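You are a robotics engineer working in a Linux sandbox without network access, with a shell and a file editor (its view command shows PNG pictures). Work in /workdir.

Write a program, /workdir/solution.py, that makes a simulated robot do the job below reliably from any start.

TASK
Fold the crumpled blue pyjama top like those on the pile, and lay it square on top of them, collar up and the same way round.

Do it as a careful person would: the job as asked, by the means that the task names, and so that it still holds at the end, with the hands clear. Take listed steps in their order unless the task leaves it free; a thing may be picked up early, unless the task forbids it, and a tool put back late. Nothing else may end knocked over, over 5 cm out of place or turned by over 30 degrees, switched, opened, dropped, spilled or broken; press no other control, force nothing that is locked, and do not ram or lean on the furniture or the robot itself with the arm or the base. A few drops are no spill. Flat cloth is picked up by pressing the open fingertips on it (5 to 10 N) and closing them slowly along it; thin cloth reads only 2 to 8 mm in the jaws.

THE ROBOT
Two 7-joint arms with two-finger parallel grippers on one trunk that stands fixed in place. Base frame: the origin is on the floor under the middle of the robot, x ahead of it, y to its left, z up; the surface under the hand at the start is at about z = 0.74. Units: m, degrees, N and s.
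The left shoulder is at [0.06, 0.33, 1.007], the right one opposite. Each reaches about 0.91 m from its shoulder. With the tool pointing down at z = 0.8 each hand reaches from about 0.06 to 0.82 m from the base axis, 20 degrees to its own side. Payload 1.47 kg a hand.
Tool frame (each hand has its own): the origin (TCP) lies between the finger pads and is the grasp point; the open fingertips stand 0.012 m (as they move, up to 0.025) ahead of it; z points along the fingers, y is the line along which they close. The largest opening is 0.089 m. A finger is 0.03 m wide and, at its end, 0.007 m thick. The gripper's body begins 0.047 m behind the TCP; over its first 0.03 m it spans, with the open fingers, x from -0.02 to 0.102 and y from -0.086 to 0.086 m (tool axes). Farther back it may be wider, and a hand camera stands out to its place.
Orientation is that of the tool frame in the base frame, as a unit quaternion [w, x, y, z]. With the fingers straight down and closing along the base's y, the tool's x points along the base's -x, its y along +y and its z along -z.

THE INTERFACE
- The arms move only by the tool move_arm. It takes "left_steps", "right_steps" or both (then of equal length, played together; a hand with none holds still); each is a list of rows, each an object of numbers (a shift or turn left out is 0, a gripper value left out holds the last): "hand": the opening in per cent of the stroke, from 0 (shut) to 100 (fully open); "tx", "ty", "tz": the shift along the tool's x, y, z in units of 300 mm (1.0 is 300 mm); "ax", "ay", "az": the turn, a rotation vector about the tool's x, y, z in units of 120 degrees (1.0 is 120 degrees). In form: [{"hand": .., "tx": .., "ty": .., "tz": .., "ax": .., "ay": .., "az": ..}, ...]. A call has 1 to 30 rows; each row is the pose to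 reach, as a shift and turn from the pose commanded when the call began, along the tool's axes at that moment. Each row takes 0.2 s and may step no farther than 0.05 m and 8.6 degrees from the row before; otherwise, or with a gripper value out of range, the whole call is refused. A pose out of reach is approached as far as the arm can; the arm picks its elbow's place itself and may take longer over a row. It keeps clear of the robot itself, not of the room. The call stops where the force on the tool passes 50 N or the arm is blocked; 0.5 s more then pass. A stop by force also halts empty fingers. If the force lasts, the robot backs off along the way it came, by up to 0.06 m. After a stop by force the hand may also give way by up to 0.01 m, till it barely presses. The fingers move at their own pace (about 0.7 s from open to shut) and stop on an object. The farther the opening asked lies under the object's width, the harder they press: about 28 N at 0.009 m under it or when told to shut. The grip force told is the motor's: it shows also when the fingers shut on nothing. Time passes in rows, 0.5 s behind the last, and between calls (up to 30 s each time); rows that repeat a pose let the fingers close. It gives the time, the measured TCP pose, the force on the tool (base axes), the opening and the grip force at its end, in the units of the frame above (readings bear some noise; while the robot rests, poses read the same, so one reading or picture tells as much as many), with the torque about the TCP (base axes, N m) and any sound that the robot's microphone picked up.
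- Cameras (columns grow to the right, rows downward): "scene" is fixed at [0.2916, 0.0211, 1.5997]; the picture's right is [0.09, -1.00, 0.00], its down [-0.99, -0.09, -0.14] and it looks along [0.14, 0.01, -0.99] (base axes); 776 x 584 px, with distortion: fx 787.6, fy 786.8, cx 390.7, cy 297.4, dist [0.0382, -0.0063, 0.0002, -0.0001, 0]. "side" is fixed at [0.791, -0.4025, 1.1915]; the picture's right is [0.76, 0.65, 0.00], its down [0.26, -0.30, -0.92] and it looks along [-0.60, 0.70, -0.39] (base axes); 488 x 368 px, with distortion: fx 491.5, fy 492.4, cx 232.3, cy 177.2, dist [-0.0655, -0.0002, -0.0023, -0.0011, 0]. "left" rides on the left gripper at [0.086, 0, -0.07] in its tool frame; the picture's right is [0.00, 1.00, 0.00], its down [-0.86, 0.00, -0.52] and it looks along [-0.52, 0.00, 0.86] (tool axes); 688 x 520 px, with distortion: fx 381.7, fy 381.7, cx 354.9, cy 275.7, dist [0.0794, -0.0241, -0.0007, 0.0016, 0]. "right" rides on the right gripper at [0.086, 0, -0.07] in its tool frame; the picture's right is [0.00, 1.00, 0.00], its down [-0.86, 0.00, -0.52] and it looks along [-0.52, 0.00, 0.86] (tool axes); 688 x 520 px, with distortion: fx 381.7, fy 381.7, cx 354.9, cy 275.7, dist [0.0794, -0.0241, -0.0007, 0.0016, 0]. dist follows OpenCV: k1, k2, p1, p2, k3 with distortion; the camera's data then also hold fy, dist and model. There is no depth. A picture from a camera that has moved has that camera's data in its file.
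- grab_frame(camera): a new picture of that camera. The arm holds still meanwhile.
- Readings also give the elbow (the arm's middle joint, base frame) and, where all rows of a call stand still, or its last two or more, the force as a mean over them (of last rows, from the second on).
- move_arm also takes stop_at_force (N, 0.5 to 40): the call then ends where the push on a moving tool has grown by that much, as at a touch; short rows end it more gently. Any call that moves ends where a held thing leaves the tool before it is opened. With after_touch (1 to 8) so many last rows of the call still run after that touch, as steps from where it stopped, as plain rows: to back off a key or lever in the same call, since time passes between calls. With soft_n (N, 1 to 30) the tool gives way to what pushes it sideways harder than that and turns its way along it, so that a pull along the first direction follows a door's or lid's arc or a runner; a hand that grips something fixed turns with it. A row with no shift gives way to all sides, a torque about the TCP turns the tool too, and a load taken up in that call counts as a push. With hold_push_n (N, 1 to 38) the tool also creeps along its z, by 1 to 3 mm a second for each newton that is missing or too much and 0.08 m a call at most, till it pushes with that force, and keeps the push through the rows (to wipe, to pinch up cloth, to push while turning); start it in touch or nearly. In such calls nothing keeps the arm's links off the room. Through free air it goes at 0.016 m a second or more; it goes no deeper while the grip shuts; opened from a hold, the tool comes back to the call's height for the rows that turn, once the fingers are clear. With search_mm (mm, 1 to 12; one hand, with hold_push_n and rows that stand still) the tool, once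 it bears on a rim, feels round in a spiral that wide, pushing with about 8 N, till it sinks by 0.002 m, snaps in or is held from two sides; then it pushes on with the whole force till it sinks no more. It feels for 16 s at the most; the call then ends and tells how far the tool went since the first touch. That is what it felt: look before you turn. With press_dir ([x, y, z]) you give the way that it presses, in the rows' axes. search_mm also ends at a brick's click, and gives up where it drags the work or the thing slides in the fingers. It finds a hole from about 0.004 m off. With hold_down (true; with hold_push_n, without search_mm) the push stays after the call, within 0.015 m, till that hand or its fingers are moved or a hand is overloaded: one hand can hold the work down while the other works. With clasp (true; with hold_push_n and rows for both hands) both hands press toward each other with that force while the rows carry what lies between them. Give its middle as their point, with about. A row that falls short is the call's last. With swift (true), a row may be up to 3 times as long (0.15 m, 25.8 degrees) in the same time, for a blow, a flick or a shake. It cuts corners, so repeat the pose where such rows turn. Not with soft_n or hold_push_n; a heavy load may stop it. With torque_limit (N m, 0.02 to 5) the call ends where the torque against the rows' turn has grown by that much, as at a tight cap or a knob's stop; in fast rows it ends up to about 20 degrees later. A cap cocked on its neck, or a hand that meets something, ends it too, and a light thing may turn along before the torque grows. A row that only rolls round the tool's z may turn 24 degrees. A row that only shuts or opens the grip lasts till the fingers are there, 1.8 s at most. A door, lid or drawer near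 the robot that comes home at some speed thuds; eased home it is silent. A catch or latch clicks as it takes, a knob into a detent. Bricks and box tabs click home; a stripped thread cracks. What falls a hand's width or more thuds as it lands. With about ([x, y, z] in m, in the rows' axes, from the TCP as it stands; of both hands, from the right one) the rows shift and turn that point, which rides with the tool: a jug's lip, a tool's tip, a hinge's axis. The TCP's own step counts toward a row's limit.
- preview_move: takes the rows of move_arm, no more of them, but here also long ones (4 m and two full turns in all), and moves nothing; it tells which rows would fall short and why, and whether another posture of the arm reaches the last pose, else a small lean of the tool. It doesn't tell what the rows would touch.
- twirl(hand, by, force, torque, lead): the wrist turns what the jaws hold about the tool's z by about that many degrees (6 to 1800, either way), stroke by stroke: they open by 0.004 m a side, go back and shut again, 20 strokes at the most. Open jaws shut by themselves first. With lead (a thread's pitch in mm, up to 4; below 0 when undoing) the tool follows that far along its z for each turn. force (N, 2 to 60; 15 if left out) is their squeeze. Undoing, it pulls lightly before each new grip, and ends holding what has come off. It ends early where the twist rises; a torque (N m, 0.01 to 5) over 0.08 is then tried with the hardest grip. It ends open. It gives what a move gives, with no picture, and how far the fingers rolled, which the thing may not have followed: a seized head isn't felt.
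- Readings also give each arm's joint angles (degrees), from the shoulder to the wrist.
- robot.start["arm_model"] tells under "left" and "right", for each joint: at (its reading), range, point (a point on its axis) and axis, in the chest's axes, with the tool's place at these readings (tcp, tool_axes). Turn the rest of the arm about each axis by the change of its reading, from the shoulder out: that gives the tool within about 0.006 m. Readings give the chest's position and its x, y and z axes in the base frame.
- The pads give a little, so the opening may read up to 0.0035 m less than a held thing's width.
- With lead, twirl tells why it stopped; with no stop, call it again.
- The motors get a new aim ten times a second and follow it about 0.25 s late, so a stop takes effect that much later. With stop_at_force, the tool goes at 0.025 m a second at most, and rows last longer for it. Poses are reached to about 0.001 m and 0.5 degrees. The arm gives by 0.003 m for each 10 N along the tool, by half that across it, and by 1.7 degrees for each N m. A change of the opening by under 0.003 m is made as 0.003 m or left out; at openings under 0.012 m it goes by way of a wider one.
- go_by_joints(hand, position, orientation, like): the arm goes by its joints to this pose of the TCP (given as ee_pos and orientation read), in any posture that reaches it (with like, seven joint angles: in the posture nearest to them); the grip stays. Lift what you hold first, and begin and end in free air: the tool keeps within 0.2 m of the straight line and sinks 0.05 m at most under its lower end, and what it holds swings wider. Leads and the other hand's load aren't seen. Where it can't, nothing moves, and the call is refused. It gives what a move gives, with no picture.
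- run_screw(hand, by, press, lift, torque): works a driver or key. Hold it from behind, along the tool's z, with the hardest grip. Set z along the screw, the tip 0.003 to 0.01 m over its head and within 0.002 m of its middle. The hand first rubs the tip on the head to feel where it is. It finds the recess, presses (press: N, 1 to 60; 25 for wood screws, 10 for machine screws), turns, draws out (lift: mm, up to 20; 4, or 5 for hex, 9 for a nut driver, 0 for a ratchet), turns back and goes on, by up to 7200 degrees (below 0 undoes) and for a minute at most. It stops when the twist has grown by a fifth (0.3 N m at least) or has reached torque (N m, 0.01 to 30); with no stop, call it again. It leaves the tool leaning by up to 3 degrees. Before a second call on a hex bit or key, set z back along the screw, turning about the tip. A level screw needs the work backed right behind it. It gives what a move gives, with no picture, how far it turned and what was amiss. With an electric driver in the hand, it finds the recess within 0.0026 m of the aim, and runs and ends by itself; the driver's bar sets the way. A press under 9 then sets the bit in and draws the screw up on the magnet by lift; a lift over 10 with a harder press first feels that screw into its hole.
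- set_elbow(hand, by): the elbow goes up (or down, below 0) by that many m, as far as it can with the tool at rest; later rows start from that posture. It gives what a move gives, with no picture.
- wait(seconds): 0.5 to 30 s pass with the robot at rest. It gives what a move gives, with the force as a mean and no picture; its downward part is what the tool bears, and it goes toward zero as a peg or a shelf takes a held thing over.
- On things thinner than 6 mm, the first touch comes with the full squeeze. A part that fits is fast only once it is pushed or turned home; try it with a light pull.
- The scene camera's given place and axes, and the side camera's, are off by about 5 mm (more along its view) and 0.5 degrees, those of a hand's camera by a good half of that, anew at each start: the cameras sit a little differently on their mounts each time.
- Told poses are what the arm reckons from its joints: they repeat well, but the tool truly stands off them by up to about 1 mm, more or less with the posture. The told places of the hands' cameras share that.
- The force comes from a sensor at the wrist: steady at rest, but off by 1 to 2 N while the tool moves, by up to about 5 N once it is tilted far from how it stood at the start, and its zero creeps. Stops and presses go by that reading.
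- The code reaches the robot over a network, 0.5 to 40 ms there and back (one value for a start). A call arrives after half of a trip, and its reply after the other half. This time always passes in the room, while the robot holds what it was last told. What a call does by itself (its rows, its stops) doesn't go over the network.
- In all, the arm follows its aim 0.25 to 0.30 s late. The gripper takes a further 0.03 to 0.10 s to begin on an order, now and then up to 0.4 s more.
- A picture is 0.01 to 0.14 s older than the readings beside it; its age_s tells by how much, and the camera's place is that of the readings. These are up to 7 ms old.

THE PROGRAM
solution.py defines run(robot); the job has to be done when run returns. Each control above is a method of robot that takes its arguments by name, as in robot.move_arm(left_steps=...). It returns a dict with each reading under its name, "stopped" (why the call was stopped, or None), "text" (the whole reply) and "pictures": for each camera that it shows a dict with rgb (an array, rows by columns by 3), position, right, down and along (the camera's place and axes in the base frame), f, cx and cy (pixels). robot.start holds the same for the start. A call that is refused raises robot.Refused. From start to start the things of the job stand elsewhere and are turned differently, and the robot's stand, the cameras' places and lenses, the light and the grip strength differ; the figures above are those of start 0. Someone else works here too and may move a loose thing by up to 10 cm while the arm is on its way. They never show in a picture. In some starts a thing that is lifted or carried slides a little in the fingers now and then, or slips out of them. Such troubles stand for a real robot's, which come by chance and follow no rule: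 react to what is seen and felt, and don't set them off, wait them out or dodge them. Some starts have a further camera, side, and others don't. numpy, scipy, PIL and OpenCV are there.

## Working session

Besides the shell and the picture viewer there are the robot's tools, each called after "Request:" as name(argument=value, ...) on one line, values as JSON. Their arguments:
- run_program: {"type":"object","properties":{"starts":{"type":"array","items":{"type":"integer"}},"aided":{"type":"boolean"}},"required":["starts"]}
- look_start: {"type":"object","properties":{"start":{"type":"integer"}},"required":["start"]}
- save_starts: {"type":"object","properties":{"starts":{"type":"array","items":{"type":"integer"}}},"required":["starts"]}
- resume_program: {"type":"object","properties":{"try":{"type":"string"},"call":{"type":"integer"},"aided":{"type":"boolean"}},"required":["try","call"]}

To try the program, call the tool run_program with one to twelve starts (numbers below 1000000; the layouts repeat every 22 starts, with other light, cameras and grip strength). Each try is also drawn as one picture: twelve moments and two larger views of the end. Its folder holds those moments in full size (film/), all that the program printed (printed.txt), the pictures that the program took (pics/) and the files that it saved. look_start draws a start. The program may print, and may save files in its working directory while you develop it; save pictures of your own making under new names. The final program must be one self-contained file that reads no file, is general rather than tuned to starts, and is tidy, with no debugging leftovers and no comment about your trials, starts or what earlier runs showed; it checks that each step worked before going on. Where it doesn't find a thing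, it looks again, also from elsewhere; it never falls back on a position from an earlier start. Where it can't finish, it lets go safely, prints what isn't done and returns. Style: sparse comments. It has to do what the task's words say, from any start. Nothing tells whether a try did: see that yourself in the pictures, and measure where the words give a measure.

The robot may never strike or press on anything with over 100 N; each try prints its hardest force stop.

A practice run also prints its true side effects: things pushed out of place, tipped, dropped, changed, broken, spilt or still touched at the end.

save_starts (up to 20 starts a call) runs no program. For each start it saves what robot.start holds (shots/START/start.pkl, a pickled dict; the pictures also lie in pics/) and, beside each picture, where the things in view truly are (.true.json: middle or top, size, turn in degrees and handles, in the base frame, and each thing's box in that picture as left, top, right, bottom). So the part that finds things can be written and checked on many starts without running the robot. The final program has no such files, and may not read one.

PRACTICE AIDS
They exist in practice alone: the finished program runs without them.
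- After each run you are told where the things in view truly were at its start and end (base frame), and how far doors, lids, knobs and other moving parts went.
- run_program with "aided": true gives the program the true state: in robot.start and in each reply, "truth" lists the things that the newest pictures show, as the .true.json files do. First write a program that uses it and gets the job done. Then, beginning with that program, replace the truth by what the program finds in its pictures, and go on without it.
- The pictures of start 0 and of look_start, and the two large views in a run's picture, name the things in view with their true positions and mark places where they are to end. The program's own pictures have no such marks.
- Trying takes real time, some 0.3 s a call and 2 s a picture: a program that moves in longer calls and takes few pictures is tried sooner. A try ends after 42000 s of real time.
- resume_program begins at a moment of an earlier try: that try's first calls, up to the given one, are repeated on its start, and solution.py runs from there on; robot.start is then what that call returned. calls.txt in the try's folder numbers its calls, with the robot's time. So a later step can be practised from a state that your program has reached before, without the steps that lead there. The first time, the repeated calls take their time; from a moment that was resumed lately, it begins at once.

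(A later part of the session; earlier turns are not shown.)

```bash
cd /workdir; cat src/f_hands.py
```

```text
# ---------------------------------------------------------------- handling cloth

OPENING, LET_GO = 0.034, 0.024
PRESS = 7.5
LAST_FRESH_START, MOST_PINCHES = 32, 44
LAY_RUN = 0.07
FOLD_ROLL, LAY_ROLL = 40, 30
TURNS = np.arange(0, 360, 10)
HAND_CORNERS = np.array([[0, 0.066, -0.072], [0, -0.066, -0.072], [0.1, 0, -0.072],
                         [0, 0.028, -0.018], [0, -0.028, -0.018]])
LONG_LIFT = ((0.03, 0.03, 0.2, 0.2), (0.25, 0.25, 0.65, 0.65), (0.6, 0.6, 0.95, 0.95), (1, 1, 1, 1))
SHORT_LIFT = ((0, 0, 0, 0.3), (0.03, 0.03, 0, 1), (0.2, 0.45, 0.2, 1), (0.55, 0.85, 0.55, 1), (1, 1, 1, 1))
WITHDRAWAL = [(0, 0), (0, 0), (0.018, 0.009), (0.04, 0.026), (0.055, 0.06), (0.06, 0.1)]

Plan = collections.namedtuple('Plan', 'cost spots poses keys ends onward centre')


@dataclasses.dataclass
class Spot:
    """A place to pinch, with the way into the cloth and the line along which the jaws should close."""
    point: np.ndarray
    inward: np.ndarray
    closing: np.ndarray
    care: float = 0.3
    thickness: float = 0.005
    opening: float = OPENING
    roll: float = 0.0
    lean: tuple = (0.0, 0.0)

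    def shut(self, pose):
        """The pose after a pinch in which the inner finger has stayed in its place."""
        jaws = tool_axes(pose)[0, :2, 1]
        return shifted(pose, jaws * np.clip(1.4 * jaws @ self.inward, -1, 1) * self.opening / 2)


@dataclasses.dataclass
class Hang:
    """Cloth on the hands: the held points, the outline and the way up, all in the cloth's own axes."""
    held: np.ndarray
    shape: np.ndarray
    upward: np.ndarray

    def depths(self):
        return self.held @ self.upward - (self.shape @ self.upward).min()

    def flipped(self):
        return Hang(*(part * [-1, 1] for part in (self.held, self.shape, self.upward)))


class Placements:
    """The ways in which cloth can lie on the free table; a call takes points of its own axes to each of them."""

    def __init__(self, bench):
        grid = np.meshgrid(np.arange(bench.edge + 0.08, 0.8, 0.015), np.arange(-0.4, 0.45, 0.02))
        places = np.stack(grid, -1).reshape(-1, 2)
        places = places[sample(bench.clear, places) < -0.07]
        self.centre, self.turn = np.repeat(places, len(TURNS), 0), np.tile(TURNS, len(places))

    def __call__(self, points):
        return self.centre + turned(np.atleast_2d(points)[:, None], self.turn)


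def twisting(degrees):
    return (wrap(degrees) / 110) ** 4


def wrench(plan):
    """By how many degrees the line between the hands comes to turn in the fingers."""
    path = {h: np.vstack([plan.poses[h], plan.keys[h], plan.ends[h]]) for h in HANDS}
    line = unit(path['left'][:, :3] - path['right'][:, :3])
    held = np.array([np.einsum('nij,ni->nj', tool_axes(poses), line) for poses in path.values()])
    return np.degrees(np.arccos(np.clip(dot(held, held[:, :1]), -1, 1))).max()


class Hands:
    """Pinching, laying and folding."""

    def __init__(self, arms, bench):
        self.arms, self.bench = arms, bench
        self.holding, self.released, self.pinches = set(), [], 0

    def can_start_anew(self):
        return self.pinches < LAST_FRESH_START

    def leeway(self):
        """A factor on the limits of neatness that grows as the steps run out."""
        return np.interp(self.pinches, [14, LAST_FRESH_START], [1.0, 1.3])

    def just_held(self, point):
        return any(length(point - place) < 0.07 for place in self.released)

    def over_pile(self, poses):
        """Whether the gripper's body stays above the pile."""
        corners = poses[:, None, :3] + np.einsum('nij,kj->nki', tool_axes(poses), HAND_CORNERS)
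        low = corners[corners[..., 2] < self.bench.pile_height + 0.006]
        return (sample(self.bench.off_pile, low[:, :2]) > 0.015).all()

    def feasible(self, poses, keys):
        """Whether the hands can come down on the poses and then follow the keys."""
        over = {h: self.arms.leaned(h, shifted(p, z=0.11))[0] for h, p in poses.items()}
        idle = {h: self.arms.parked(h) for h in HANDS if h not in poses}
        rows = self.arms.trace({h: [p, *keys[h]] for h, p in poses.items()}, over)
        return self.arms.feasible(rows, idle) and all(map(self.over_pile, rows.values()))

    def choices(self, spots, goals, turn=0.0):
        return {h: self.arms.grip_choices(h, s, self.bench.floor(s.point) + 0.01, goals[h], turn)
                for h, s in spots.items()}

    def holds(self, hand):
        return self.arms.gap(hand) > 0.001

    def check_hold(self):
        if not all(self.holds(h) for h in self.holding):
            raise Trouble('the cloth is not in the fingers')

    def press_on(self, spots, poses):
        """Set the open fingertips on the spots, with a light push."""
        arms, resting = self.arms, {}
        for hand, pose in poses.items():
            spot = spots[hand]
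            cloth = max(0.003, spot.thickness - spot.opening * abs(tool_axes(pose)[0, 2, 1]))
            resting[hand] = shifted(pose, z=self.bench.floor(spot.point, 0.03) + cloth + overhang(pose, spot.opening) - pose[2])
        for hand in HANDS:
            if hand in poses:
                arms.straighten(hand)
            else:
                arms.travel({hand: [arms.parked(hand)]})
        arms.travel(arms.splayed({h: shifted(p, z=0.11) for h, p in resting.items()}), spot.opening)
        for hand in poses:
            arms.straighten(hand)
        arms.move({h: [shifted(p, z=0.06)] for h, p in resting.items()})
        zero = {h: arms.force(h)[2] for h in poses}
        arms.move({h: [shifted(p, z=0.008), p] for h, p in resting.items()})
        for _ in range(20):
            push = {h: arms.force(h)[2] - zero[h] for h in poses}
            if all(5 <= p <= 10 for p in push.values()):
                break
            arms.play({h: [shifted(arms.pose(h), z=-0.004 if p < 0.8 else (p - PRESS) * 0.0004)]
                       for h, p in push.items()})

    def pinch(self, spots, poses):
        if self.pinches == MOST_PINCHES:
            raise GiveUp('too many steps have failed')
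        self.pinches += 1
        self.press_on(spots, poses)
        share, rows = np.array([0.25, 0.5, 0.75, 1, 1]), {}
        for hand, spot in spots.items():
            pose, gaps = self.arms.pose(hand), spot.opening * (1 - share)
            rows[hand] = pose + share[:, None] * (spot.shut(pose) - pose)
            rows[hand][:, 2] += [overhang(pose, max(gap, spot.thickness)) - overhang(pose, spot.opening) for gap in gaps]
        self.holding = set(poses)
        self.arms.play(rows, gaps)
        self.check_hold()

    def release(self, onward=np.zeros(2)):
        """Open a little and draw the fingers off the cloth, onward where the arms can."""
        arms = self.arms
        poses, self.holding = {h: arms.pose(h) for h in self.holding}, set()
        self.released = [pose[:2] for pose in poses.values()]
        for share in (1, 0.5, 0):
            rows = {h: arms.leaned(h, [shifted(p, onward * share * far, z) for far, z in WITHDRAWAL])
                    for h, p in poses.items()}
            if arms.feasible(rows):
                break
        arms.play(rows, LET_GO + max(arms.gap(h) for h in poses) - 0.005)

    def set_down(self):
        """After a failed step: bring what is still held down on the free table and let go."""
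        arms, bench = self.arms, self.bench
        try:
            for hand in [h for h in self.holding if not self.holds(h)]:
                self.holding.remove(hand)
                arms.move({hand: [shifted(arms.pose(hand), z=0.06)]}, 0.05)
                if self.holding and arms.pose(hand)[2] > bench.pile_height + 0.12:
                    arms.travel({hand: [arms.parked(hand)]})
            poses = {h: arms.pose(h) for h in self.holding}
            if poses and min(p[2] for p in poses.values()) > bench.pile_height + 0.06:
                middle = np.mean([p[:3] for p in poses.values()], 0)
                over = bench.workplace - middle[:2]
                arms.move({h: [shifted(p, over), shifted(p, over, bench.height + 0.08 - middle[2])]
                           for h, p in poses.items()})
                bench.middle = bench.workplace
        except Trouble:
            pass
        if self.holding:
            with contextlib.suppress(Trouble):
                self.release()

    def attempt(self, step, plan):
        """Whether the step ran to its end; the hands are empty after it either way."""
        try:
            step(plan)
        except Trouble:
            self.set_down()
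            return False
        return True

    def rolled(self, hand, pose, drag, roll):
        """The pose leaning back against the drag by about `roll`, with its sideways lean kept if the reach allows."""
        pitch, rolls = pose[4:] @ across(drag), np.arange(-40, 41, 5.0)
        poses = np.tile(pose, (len(rolls), 1))
        poses[:, 4:] = pitch * across(drag) - rolls[:, None] * drag
        poses = self.arms.leaned(hand, poses)
        return poses[np.argmin(((poses[:, 4:] @ across(drag) - pitch) / 10) ** 2 + ((poses[:, 4:] @ drag + roll) / 30) ** 2)]

    def let_go_pose(self, hand, pick, place, turn, drag, roll):
        limits = self.arms.bearing(hand, place) + np.array([-1, 1]) * (YAW_RANGE - 10)
        pose = self.rolled(hand, np.r_[place, np.clip(pick[3] + turn, *limits), turned(pick[4:], turn)], drag, roll)
        return shifted(pose, z=overhang(pose, LET_GO))

    def top_pose(self, hand, end, drag, depth, floor, run):
        """The pose in which the cloth hangs free, before it is drawn out along `drag` to the end."""
        return self.rolled(hand, shifted(end, -drag * (depth + run), floor + depth + 0.035 - end[2]), drag, 0)

    def route(self, picks, tops, turn, stages):
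        """Key poses from the pinch up to the free hang; a stage holds the shares of way, turn, lean and height."""
        before, after = (np.mean([p[:2] for p in poses.values()], 0) for poses in (picks, tops))
        keys = {}
        for hand, pick in picks.items():
            top, a = tops[hand], pick[:2] - before
            swing, keys[hand] = wrap(heading(top[:2] - after) - heading(a)), []
            for share, twist, lean, rise in stages:
                radius = max(length(a) - 0.006 * rise, 0)
                keys[hand].append(np.r_[
                    before + share * (after - before) + radius * way(heading(a) + twist * swing),
                    pick[2:4] + [rise, twist] * (top[2:4] - pick[2:4]),
                    (1 - lean) * turned(pick[4:], twist * turn) + lean * turned(top[4:], (twist - 1) * turn)])
        return keys

    def moves(self, spots, places, turn, drag, depths, floor, run):
        """Pinch poses and paths that lay the spots at the places."""
        stages = SHORT_LIFT if max(depths.values()) < 0.25 else LONG_LIFT
        for cost, poses in self.arms.grips(self.choices(spots, places, turn)):
            picks = {h: spots[h].shut(p) for h, p in poses.items()}
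            for roll in (LAY_ROLL, LAY_ROLL / 2, 0):
                ends = {h: self.let_go_pose(h, p, np.r_[places[h], floor + 0.007 + spots[h].thickness], turn, drag, roll)
                        for h, p in picks.items()}
                ends = {h: end[0] for h, end in self.arms.splayed(ends).items()}
                tops = {h: self.top_pose(h, end, drag, depths[h], floor, run) for h, end in ends.items()}
                keys = self.arms.splayed(self.route(picks, tops, turn, stages))
                if self.feasible(picks, {h: [*keys[h], ends[h], shifted(ends[h], z=0.09)] for h in keys}):
                    yield Plan(cost, spots, poses, keys, ends, drag, None)
                    break

    def plan_move(self, spots, places, turn, drag, depths, floor, run=LAY_RUN):
        """The best of these moves, or None; a folded top must not be wrenched between the hands."""
        plans = self.moves(spots, places, turn, drag, depths, floor, run)
        if max(depths.values()) >= 0.25:
            return next(plans, None)
        return min((plan._replace(cost=plan.cost + (wrench(plan) / 12) ** 2) for plan in plans),
                   key=lambda plan: plan.cost, default=None)

    def lay_costs(self, hang, place):
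        """For each order of the hands: what it costs to draw the hanging cloth out into each placement."""
        arms, bench = self.arms, self.bench
        rim, ends = place(np.vstack([hang.shape, resample(hang.shape, 0.07)])), place(hang.held)
        drag, high = turned(hang.upward, place.turn), bench.height + hang.depths().max()
        tops = ends - drag * (hang.depths()[:, None, None] + LAY_RUN)
        trail = np.vstack([rim - drag * LAY_RUN, rim])
        cost = (excess(sample(bench.clear, trail) + 0.015, 0.015).max(0) + bench.off_table_sides(tops).max(0)
                + excess(sample(bench.roomy, ends) + 0.1, 0.02).max(0)
                + excess(bench.edge + 0.02 - rim[..., 0], 0.04).max(0)
                + (trail[..., 0].min(0) < bench.edge) * (drag[:, 1] / 0.3) ** 2
                + 50 * ((ends[..., 0] < bench.edge + 0.02) | (sample(bench.clear, ends) > -0.015)).any(0))
        if len(ends) == 1:
            return {(h,): cost + arms.strain(h, ends[0], bench.height) + 0.5 * arms.strain(h, tops[0], high)
                    + excess(bench.edge + 0.12 - tops[0][:, 0], 0.03) for h in HANDS}
        return {HANDS[::order]: cost + 0.5 * arms.pair_strain(*ends[::order], bench.height)
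                + 0.3 * arms.pair_strain(*(ends[::order] + 0.05 * drag), bench.height).clip(0, 20)
                + 0.3 * arms.pair_strain(*tops[::order], high) for order in (1, -1)}

    def lay_plans(self, spots, place, hangs):
        """Ways to hang the cloth from the spots and lay it out, the best first.

        Each hang comes with what each placement costs later.
        """
        options, picks = [], np.array([spot.point for spot in spots])
        for hang, later in hangs:
            ends = place(hang.held)
            twist = wrap(heading(ends[0] - ends[-1]) - heading(picks[0] - picks[-1]))
            for hands, cost in self.lay_costs(hang, place).items():
                cost = cost + later + twisting(twist) + (
                    self.arms.pair_strain(**dict(zip(hands, picks))) if len(hands) == 2 else self.arms.strain(*hands, *picks))
                for _ in range(8):
                    k = np.argmin(cost)
                    options.append((cost[k], hands, hang, k, twist[k]))
                    cost = np.where(length(ends - ends[:, k:k + 1]).max(0) < 0.035, np.inf, cost)
        for cost, hands, hang, k, twist in sorted(options, key=lambda option: option[0]):
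            plan = cost < 200 and self.plan_move(
                dict(zip(hands, spots)), dict(zip(hands, place(hang.held)[:, k])), twist,
                turned(hang.upward, place.turn[k]), dict(zip(hands, hang.depths())), self.bench.height)
            if plan:
                yield plan._replace(cost=cost + 0.5 * plan.cost, centre=place(hang.shape.mean(0))[0, k])

    def plan_lay(self, spots, place, hangs):
        return next(self.lay_plans(spots, place, hangs), None)

    def stretch(self, ends):
        """Draw the hands apart till the cloth between them is taut; the ends are brought to that width."""
        arms = self.arms

        def span(poses):
            return poses['left'][:3] - poses['right'][:3]

        def widened(poses, width):
            change = unit(span(poses)) * (width - length(span(poses))) / 2
            return {h: shifted(p, SIDE[h] * change[:2], SIDE[h] * change[2]) for h, p in poses.items()}

        slack = None
        while True:
            now = {h: arms.pose(h) for h in HANDS}
            width = length(span(now))
            pull = (arms.force('right') - arms.force('left')) @ unit(span(now)) / 2
            slack = min(pull, 0.2) if slack is None else slack
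            wider, last = widened(now, width + 0.028), widened(ends, width + 0.028)
            if (pull > slack + 0.55 or width > 0.47 or not arms.feasible(arms.trace({h: [wider[h], last[h]] for h in HANDS}))
                    or any(p[0] < self.bench.edge or sample(self.bench.clear, p[None, :2])[0] > 0 for p in last.values())):
                return widened(ends, width - np.clip((pull - slack - 0.7) * 0.012, 0, 0.022))
            arms.move({h: [p] for h, p in wider.items()})
            self.check_hold()

    def carry(self, plan, taut=False):
        arms = self.arms
        self.pinch(plan.spots, plan.poses)
        arms.move(plan.keys)
        self.check_hold()
        ends = self.stretch(plan.ends) if taut else plan.ends
        arms.move({h: [end] for h, end in ends.items()})
        self.check_hold()
        self.bench.middle = plan.centre
        self.release(plan.onward)

    def lay(self, plan):
        self.carry(plan, len(plan.ends) == 2)

    def arc(self, hand, pick, origin, normal, height, roll, pull):
        radius = max((pick[:2] - origin) @ normal - 0.015 * abs(way(pick[3]) @ normal), 0.04)
        place = np.r_[pick[:2] + (pull - 2 * radius) * normal, self.bench.height + height]
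        end = self.let_go_pose(hand, pick, place, 0.0, -normal, roll)
        start, keys = np.r_[pick[:2], self.bench.height + 0.01, pick[3:]], []
        for angle in np.radians(np.arange(30, 181, 30)):
            key = start + (end - start) * angle / math.pi
            key[:2] = pick[:2] + normal * (pull - radius * (1 - math.cos(angle)))
            keys.append(shifted(key, z=min(0.75 * radius + 0.01, radius) * math.sin(angle)))
        return [shifted(keys[0], -pull * normal)] + keys if pull else keys

    def plan_fold(self, spots, origin, normal, height, pull=0.0):
        """Pinch poses and arcs that turn the flap on the normal's side over the line through the origin.

        With `pull` the whole cloth is first drawn that far along the normal.
        """
        plans = []
        for hands in itertools.permutations(HANDS, len(spots)):
            taken = dict(zip(hands, spots))
            goals = {h: mirrored(s.point, normal, origin @ normal) + pull * normal for h, s in taken.items()}
            for (cost, poses), roll in itertools.product(self.arms.grips(self.choices(taken, goals), 10), (FOLD_ROLL, 0)):
                cost += 1.5 * (roll == 0)
                if any(plan.cost < cost for plan in plans):
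                    continue
                picks = {h: taken[h].shut(p) for h, p in poses.items()}
                arcs = {h: self.arms.leaned(h, self.arc(h, p, origin, normal, height, roll, pull)) for h, p in picks.items()}
                keys = self.arms.splayed(arcs)
                if self.feasible(picks, {h: [*k, shifted(k[-1], z=0.09)] for h, k in keys.items()}):
                    cost += max(abs(keys[h] - arcs[h]).max() / 8 for h in keys) ** 2
                    cost += sum(self.arms.strain(h, goal, self.bench.height) for h, goal in goals.items()).clip(0, 8) / 2
                    plans.append(Plan(cost, taken, poses, keys, None, -normal, None))
        return min(plans, key=lambda plan: plan.cost, default=None)

    def fold(self, plan):
        self.pinch(plan.spots, plan.poses)
        self.arms.move(plan.keys, step=0.035)
        self.check_hold()
        self.release(plan.onward)
```

```bash
cd /workdir; cat src/g_spread.py src/h_fold.py
```

```text
# ---------------------------------------------------------------- spreading

NEARLY_FLAT = 0.112
HEM, CUFFS = (('hem', 1), ('hem', -1)), (('cuff', 1), ('cuff', -1))
SIDES = {side: (('hem', side), ('cuff', side)) for side in (1, -1)}
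# For each pair of corners that the top can hang from: the way up, the chance that it then comes to lie flat,
# and how far its corners are spoilt after that.
Hold = collections.namedtuple('Hold', 'upward flat spoils')
HOLDS = {SIDES[1]: Hold(way(-7), 0.85, dict.fromkeys(SIDES[1], 0.4)),
         SIDES[-1]: Hold(way(187), 0.85, dict.fromkeys(SIDES[-1], 0.4)),
         HEM: Hold(way(-90), 0.6, dict.fromkeys(HEM + CUFFS, 0.4)),
         CUFFS: Hold(way(90), 0.0, dict.fromkeys(CUFFS, 2.5))}
HELD_AT = {'hem': np.array([0.132, -0.184]), 'cuff': np.array([0.207, 0.108])}
STEP_COST, TURNING_COST, FLAW_COST = 12, 5, {'hem': 14, 'cuff': 10}
STRIP = np.array([[0.23, 0], [0.03, 0.08], [-0.23, 0.05], [-0.23, -0.05], [0.03, -0.08]])
PULLS = (0.0, 0.06, 0.12, 0.18)
TIP_INSET, EDGE_INSET = 0.022, 0.013
NECK_RIM = FINE_RIM[(abs(FINE_RIM[:, 0]) < 0.1) & (FINE_RIM[:, 1] > 0)]
HEM_RIM = FINE_RIM[(abs(FINE_RIM[:, 0]) < 0.07) & (FINE_RIM[:, 1] < 0)]


def spot_inside(blob, tip, inward, closing=None, inset=TIP_INSET, **more):
    """A spot just inside a tip of the cloth, and on the table."""
    depths = np.arange(inset, 0.1, 0.003)
    points = tip + depths[:, None] * inward
    good = (points[:, 0] > blob.brink + 0.02) & (sample(blob.distance, points) < -0.008)
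    return Spot(points[np.argmax(good)], inward, inward if closing is None else closing, **more)


def pulling(distance):
    return 15 * distance + (distance > 0)


def carrying(arms, bench, left, right):
    """A rough cost of taking the folded top at these points and turning it to the pile's way."""
    twist = wrap(heading(across(bench.pile.axis)) - heading(left - right))
    far = excess((left + right)[..., 0] / 2 - 0.45, 0.09)
    return arms.pair_strain(left, right) + twisting(twist) * (1 + 2 * far) + excess(abs(twist) - 92, 6)


def opposite(names):
    return tuple((kind, -side) for kind, side in names)


def turned_over(names):
    """The hold by which the same corners are known once the top lies on its other face."""
    return opposite(names) if opposite(names) in HOLDS else names


def held_points(names):
    return np.array([HELD_AT[kind] * [side, 1] for kind, side in names])


def hang_from(held, upward):
    return Hang(held, folded(PATTERN, upward, (held @ upward).max() + 0.04), upward)


class Outlook:
    """For each placement of the spread top: what the rest of the job is likely to cost."""

    def __init__(self, arms, bench, hands):
        self.arms, self.bench = arms, bench
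        self.place = place = Placements(bench)
        self.folding = self.folding_strain(place)
        lays, picks, lines, holds = {}, {}, {}, {}
        for names, hold in HOLDS.items():
            costs = hands.lay_costs(hang_from(held_points(names), hold.upward), place)
            points, hanging = self.corner_picks(place, names)
            for order in (1, -1):
                pair = names[::order]
                holds[pair], lays[pair] = names, costs[HANDS[::order]]
                picks[pair] = arms.pair_strain(*points[::order]) + hanging
                lines[pair] = TURNS + heading(np.subtract(*held_points(pair)))
        self.onward = {state: np.full(len(place.turn), 80.0) for state in itertools.product(HOLDS, (0, 1))}
        for _ in range(4):
            best = {(pair, down): (lays[pair] + self.rest(names, down, HOLDS[names].flat)).reshape(-1, len(TURNS)).min(0)
                    for pair, names in holds.items() for down in (0, 1)}
            steps = {}
            for pair, down in best:
                cost = np.min([(best[laid, face] + twisting(lines[laid] - lines[pair][:, None])).min(1)
                               for laid, face in ((pair, down), (opposite(pair), 1 - down))], 0)
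                steps[pair, down] = STEP_COST + picks[pair] + np.resize(cost, len(place.turn))
            self.onward = {(names, down): np.min(
                [steps[pair, down] + sum(FLAW_COST[n[0]] * HOLDS[names].spoils.get(n, 0) for n in pair) for pair in holds], 0)
                for names, down in self.onward}

    def rest(self, names, down, flat):
        """The cost after a hold, given the chances that the top then lies face down and flat."""
        face_up, face_down = self.onward[names, 0], self.onward[names, 1]
        return (1 - down) * face_up + down * (flat * np.minimum(self.folding, face_down) + (1 - flat) * face_down)

    def two_hands(self, picks, goals=None):
        """The strain of two hands pinching at a pair of points and going on to another, whichever hand takes which."""
        def strain(order):
            onward = 0 if goals is None else self.arms.pair_strain(*goals[::order], self.bench.height)
            return self.arms.pair_strain(*picks[::order]) + 0.5 * onward
        return np.minimum(strain(1), strain(-1))

    def one_hand(self, picks, goals):
        return np.minimum(*(self.arms.strain(h, picks) + 0.5 * self.arms.strain(h, goals, self.bench.height)
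                            for h in HANDS))

    def nearness(self, shape):
        reach = np.minimum(*(self.arms.strain(h, self.place(shape)) for h in HANDS)).clip(0, 6).max(0)
        return reach + excess(length(self.place.centre - self.bench.workplace), 0.08)

    def corner_picks(self, place, names):
        """Where the corners of a flat top are pinched, and a cost for what of them hangs over the brink."""
        points = place(held_points(names) * 1.05)
        hanging = np.maximum(self.bench.edge + 0.025 - points[..., 0], 0)
        points[..., 0] += hanging
        return points, sum(excess(part, 0.008 if kind == 'hem' else 0.025) for part, (kind, _) in zip(hanging, names))

    def folding_strain(self, place):
        def pair(half, along):
            return place([[half, along], [-half, along]])
        cost = np.min([self.two_hands(pair(0.064, -0.195), pair(0.064, 0.15 - pull)) + pulling(pull)
                       + self.bench.crease_strain(pair(0.09, -0.02 - pull))
                       + np.minimum(carrying(self.arms, self.bench, *pair(0.068, -pull))
                                    + self.bench.lane_strain(np.vstack([pair(0.09, -pull), pair(0.09, 0.21 - pull)])),
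                                    TURNING_COST + self.two_hands(pair(0.068, -pull)).clip(0, 20))
                       + 50 * (pair(0.064, -0.16 - pull)[..., 0].min(0) < 0.23) for pull in PULLS], 0)
        cost += self.bench.pile_strain(place([[0.07, -0.195], [0, -0.195], [-0.07, -0.195]]))
        for side, names in SIDES.items():
            (picks, hanging), goals = self.corner_picks(place, names), place([[side * 0.03, -0.19], [-side * 0.02, 0.11]])
            cost += hanging + np.minimum(self.two_hands(picks, goals), 8 + self.one_hand(picks, goals).sum(0))
        collar_end = np.vstack([pair(0.16, 0.175), pair(0.05, COLLAR_LINE)])
        return cost + excess(self.bench.edge + 0.005 - collar_end[..., 0].min(0), 0.007)


def hem_doubled(fit):
    """Whether the whole hem is turned up; it opens only when it hangs free."""
    hem = np.array([[x, HEM_LINE] for x in (-0.13, 0, 0.13)])
    return fit.missing(hem).min() > 0.035 or all(fit.crease_distance(p) > 0.02 and fit.doubled(p) for p in hem)


def roughness(fit):
    """The cost of folding the top as it lies; tucked sleeves and a turned-up hem end inside the bundle."""
    hem, cuffs = (fit.missing([CORNERS[n][0] for n in names]) for names in (HEM, CUFFS))
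    return (excess(hem - 0.02, 0.008).sum() + excess(cuffs - 0.025, 0.011).sum() + excess(fit.error - 0.6, 0.08)
            + excess(fit.missing(HEM_RIM).max() - 0.012, 0.007) + excess(fit.missing(NECK_RIM).max() - 0.008, 0.0015))


class Spreader:
    """Works on the top till it lies flat, face down and within reach."""

    def __init__(self, arms, bench, hands):
        self.arms, self.bench, self.hands = arms, bench, hands
        self.moves, self.misses = [], 0
        self.chance = np.random.default_rng(0)

    def corner_spot(self, fit, name, upward):
        """The spot at a corner, the point of the pattern that is then held, and how far the corner is spoilt."""
        corner, inward = CORNERS[name]
        creased = abs(fit.crease_distance(corner)) < 0.04
        tucked = name[0] == 'cuff' and not creased and fit.missing(corner)[0] > 0.025
        if tucked:
            inward = np.array([-0.8 * name[1], -0.6])
        guess = fit.place(corner)
        way_in = unit(fit.place(corner + 0.03 * inward) - guess)
        tip = fit.blob.corner(guess, way_in, 0.08 if tucked else 0.045)
        if creased:
            spot = spot_inside(fit.blob, tip, fit.blob.inward(tip))
            return spot, corner + 0.04 * inward, 2
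        if name[0] == 'hem':
            spot = spot_inside(fit.blob, tip, way_in, unit(guess - fit.place(corner - 0.02 * upward)), care=0.6)
        else:
            spot = spot_inside(fit.blob, tip, way_in)
        held = fit.own(spot.point + 0.012 * way_in)
        if fit.crease_distance(corner) > 0:
            held = mirrored(held, fit.normal, fit.offset)
        short = length(spot.point - guess) - TIP_INSET
        return spot, held, np.clip((short - 0.012) / 0.03, 0.4 * self.hands.just_held(spot.point), 1)

    def plan_hold(self, outlook, fit, names):
        """Hang the top from two of its corners and lay it out."""
        inside = [CORNERS[n][0] + 0.02 * CORNERS[n][1] for n in names]
        if any(fit.doubled(p) and abs(fit.crease_distance(p)) > 0.04 for p in inside) or (names != CUFFS and hem_doubled(fit)):
            return None
        hold, front = HOLDS[names], fit.front_chance()
        spots, held, flaws = zip(*(self.corner_spot(fit, n, hold.upward) for n in names))
        hang, flat = hang_from(np.array(held), hold.upward), hold.flat * (1 - 0.45 * max(flaws))
        plan = self.hands.plan_lay(spots, outlook.place, [(hang, outlook.rest(names, 1 - front, flat)),
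                                                          (hang.flipped(), outlook.rest(turned_over(names), front, flat))])
        spoilt = sum(FLAW_COST[kind] * flaw for (kind, _), flaw in zip(names, flaws))
        return plan and plan._replace(cost=STEP_COST + plan.cost + spoilt + 4 * self.moves[-4:].count(names))

    def plan_pair(self, outlook, blob, tips):
        """Hang the cloth from two tips of which nothing more is known."""
        spots = [spot_inside(blob, tip, blob.inward(tip), thickness=0.007) for tip in tips]
        half, depth = (0.23, 0.33) if length(tips[0] - tips[1]) > 0.36 else (0.21, 0.43)
        shape = np.array([[half, 0], [0.15, -depth], [-0.15, -depth], [-half, 0]]) + [0, 0.11]
        later = outlook.nearness(shape) + 0.5 * outlook.rest(CUFFS, 0.5, 0)
        return self.hands.plan_lay(spots, outlook.place, [(Hang(shape[[0, 3]], shape, way(90)), later)])

    def plan_strip(self, outlook, blob, tip):
        """Hang the cloth from one tip and draw it out long."""
        later = outlook.two_hands(outlook.place([[0.23, 0], [-0.19, 0]])) + 0.5 * outlook.nearness(STRIP)
        spot = spot_inside(blob, tip, blob.inward(tip), thickness=0.007)
        return self.hands.plan_lay([spot], outlook.place, [(Hang(STRIP[:1], STRIP, way(0)), later)])

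    def untangle(self, outlook, blob):
        """For a top whose lie isn't understood: draw it out from a fresh tip, then hang it from both ends."""
        ends, before = blob.ends(), self.moves[-1] if self.moves else None
        if length(ends[1] - ends[0]) > {'strip': 0.3, 'ends': np.inf, None: np.inf}.get(before, 0.4):
            plan = self.plan_pair(outlook, blob, ends)
            if plan:
                return 'ends', plan
        tips = [tip for tip, _, _ in blob.tips()] + list(ends)
        doubt = min(0.02 * len(self.moves), 0.4)
        tips.sort(key=lambda tip: 0.1 * self.hands.just_held(tip)
                  - length(tip - blob.centre) * self.chance.uniform(1 - doubt, 1))
        for tip in tips + list(blob.outline[::20]):
            plan = self.plan_strip(outlook, blob, tip)
            if plan:
                return 'strip', plan
        raise GiveUp('no part of the top is within reach')

    def next_move(self, blob, foldable):
        """The kind of step that is due, with its plan or, for folding, the fit."""
        outlook, fit, folding = Outlook(self.arms, self.bench, self.hands), Fit.flat(blob), np.inf
        if blob.area < NEARLY_FLAT or fit.error > 1.4 or fit.worst > 0.09:
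            fit = Fit.creased(blob)
            if fit.error > 0.7 or fit.worst > 0.06 or not fit.agrees():
                return self.untangle(outlook, blob)
        elif blob.motif is None and foldable(fit):
            folding = roughness(fit) + outlook.folding_strain(lambda points: fit.place(points)[:, None])[0] - 6 * self.misses
            self.misses += 1
        plans = [(names, plan) for names in HOLDS if (plan := self.plan_hold(outlook, fit, names))]
        if folding < min([90] + [plan.cost for _, plan in plans]):
            return 'fold', fit
        return min(plans, key=lambda pair: pair[1].cost) if plans else self.untangle(outlook, blob)

    def spread(self, foldable):
        self.misses = 0
        while True:
            kind, plan = self.next_move(self.bench.look(), foldable)
            self.moves.append(kind)
            if kind == 'fold':
                return plan
            self.hands.attempt(self.hands.lay, plan)


# ---------------------------------------------------------------- folding

SIDE_BULGE, END_BULGE = 0.009, 0.007
TAPER = np.array([-0.03, -0.011])


class Folder:
    """Folds the flat top: both sides in, then the hem up."""

    def __init__(self, bench, hands):
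        self.bench, self.hands = bench, hands

    def flap_spots(self, fit, origin, normal, least):
        """Spots at the cuff and the hem corner of a side, as far as they still lie beyond the crease."""
        blob, lengthwise = fit.blob, way(fit.turn + 90)
        beyond, along = (blob.outline - origin) @ normal, fit.own(blob.outline)[:, 1]
        spots = []
        sleeve, hem = (beyond > least) & (along > 0), (beyond > least) & (along < -0.08)
        if sleeve.any():
            tip = blob.outline[sleeve][np.argmax((beyond + 0.15 * along)[sleeve])]
            spots.append(spot_inside(blob, tip, unit(-normal - 0.4 * lengthwise), normal, care=0.6))
        if hem.any():
            tip = blob.outline[hem][np.argmax((beyond - 0.7 * along)[hem])]
            spots.append(spot_inside(blob, tip + 0.018 * lengthwise, -normal, inset=EDGE_INSET, care=0.6))
        return spots

    def fold_side(self, fit, side, half_widths, height):
        """Fold one side over, with both hands or corner by corner; the half widths are those at hem and shoulder."""
        for tries in range(5):
            origin, upper = fit.place(np.c_[side * half_widths, [HEM_LINE, COLLAR_LINE]])
            normal = -side * across(unit(upper - origin))
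            spots = self.flap_spots(fit, origin, normal, 0.035 if tries else 0.02)
            if not spots:
                return fit
            plans = (self.hands.plan_fold(some, origin + SIDE_BULGE * normal, normal, height)
                     for some in [spots] + [[spot] for spot in spots])
            plan = next((plan for plan in plans if plan and (plan.cost < 7 or len(plan.spots) == 1)), None)
            if not plan:
                raise Trouble('a side is out of reach')
            self.hands.attempt(self.hands.fold, plan)
            fit = fit.followed(self.bench.look(0.008), origin, normal)
            if fit.error > 0.7:
                raise Trouble('the top has lost its shape')
        raise Trouble('a side does not stay folded')

    def fold_sides(self, fit):
        """Fold both sides in, a little farther at the hem so that the lower half will lie hidden."""
        half_widths = (self.bench.fold_size()[1] + TAPER) / 2
        side = 1 if way(fit.turn)[0] < 0 else -1
        fit = self.fold_side(fit, side, half_widths, 0.012)
        crease, _ = fit.blob.edge(fit.place([0, 0.09]), side * way(fit.turn), 0.16)
        short = np.clip(np.interp(0.09, [HEM_LINE, COLLAR_LINE], half_widths) - abs(fit.own(crease)[0]), -0.016, 0.016)
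        fit = self.fold_side(fit, -side, half_widths + 0.5 * short, 0.017)
        return Box(fit.blob, way(fit.turn + 90))

    def plan_half(self, hem, axis, width, crease):
        """Both hands turn the hem up, after drawing the strip hemward if they couldn't reach the collar else."""
        spots = [Spot(hem + EDGE_INSET * axis + aside * across(axis), axis, axis, care=1.0, thickness=0.008)
                 for aside in (width / 2 - 0.017, 0.017 - width / 2)]
        plans = []
        for pull in PULLS:
            corners = crease - pull * axis + np.outer([0.09, -0.09], across(axis))
            plan = self.hands.plan_fold(spots, crease, -axis, 0.024, pull)
            if plan and sample(self.bench.clear, corners).max() < 0 and corners[:, 0].min() > self.bench.edge + 0.02:
                in_lane = min(self.bench.lane_strain(np.vstack([corners, corners + 0.21 * axis])), TURNING_COST)
                plans.append(plan._replace(cost=plan.cost + pulling(pull) + self.bench.crease_strain(corners) + in_lane))
        return min(plans, key=lambda plan: plan.cost, default=None)

    def foldable(self, fit):
        return self.plan_half(fit.place([0, HEM_LINE]), way(fit.turn + 90), self.bench.fold_size()[1] + TAPER[0],
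                              fit.place([0, COLLAR_LINE + END_BULGE - self.bench.fold_size()[0]])) is not None

    def check_strip(self, strip):
        sides = [strip.blob.edge(strip.place(0.1), s * across(strip.axis), 0.14)[0] for s in (1, -1)]
        misfit = max(abs(length(sides[0] - sides[1]) + 0.007 - self.bench.fold_size()[1]) / 0.02, strip.spill / 0.024,
                     abs(strip.length - COLLAR_LINE + HEM_LINE) / 0.06, (1 - strip.fill) / 0.13)
        if misfit > self.hands.leeway() and self.hands.can_start_anew():
            raise Trouble('the sides are not folded to the width of the pile')

    def fold_in_half(self, strip):
        for _ in range(3):
            self.check_strip(strip)
            upper = max(self.bench.fold_size()[0], strip.length / 2 + 0.012) - END_BULGE
            (left, _), (right, _) = (strip.blob.edge(strip.place(0.04 - strip.length / 2), s * across(strip.axis), 0.05)
                                     for s in (1, -1))
            hem = strip.place(-strip.length / 2, strip.own((left + right) / 2)[1])
            plan = self.plan_half(hem, strip.axis, length(left - right), strip.place(strip.length / 2 - upper))
            if not plan:
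                raise Trouble('the hem is out of reach')
            self.hands.attempt(self.hands.fold, plan)
            strip = Box(self.bench.look(0.014), strip.axis)
            if strip.length < 0.3:
                return strip
        raise Trouble('the hem does not stay folded')
```

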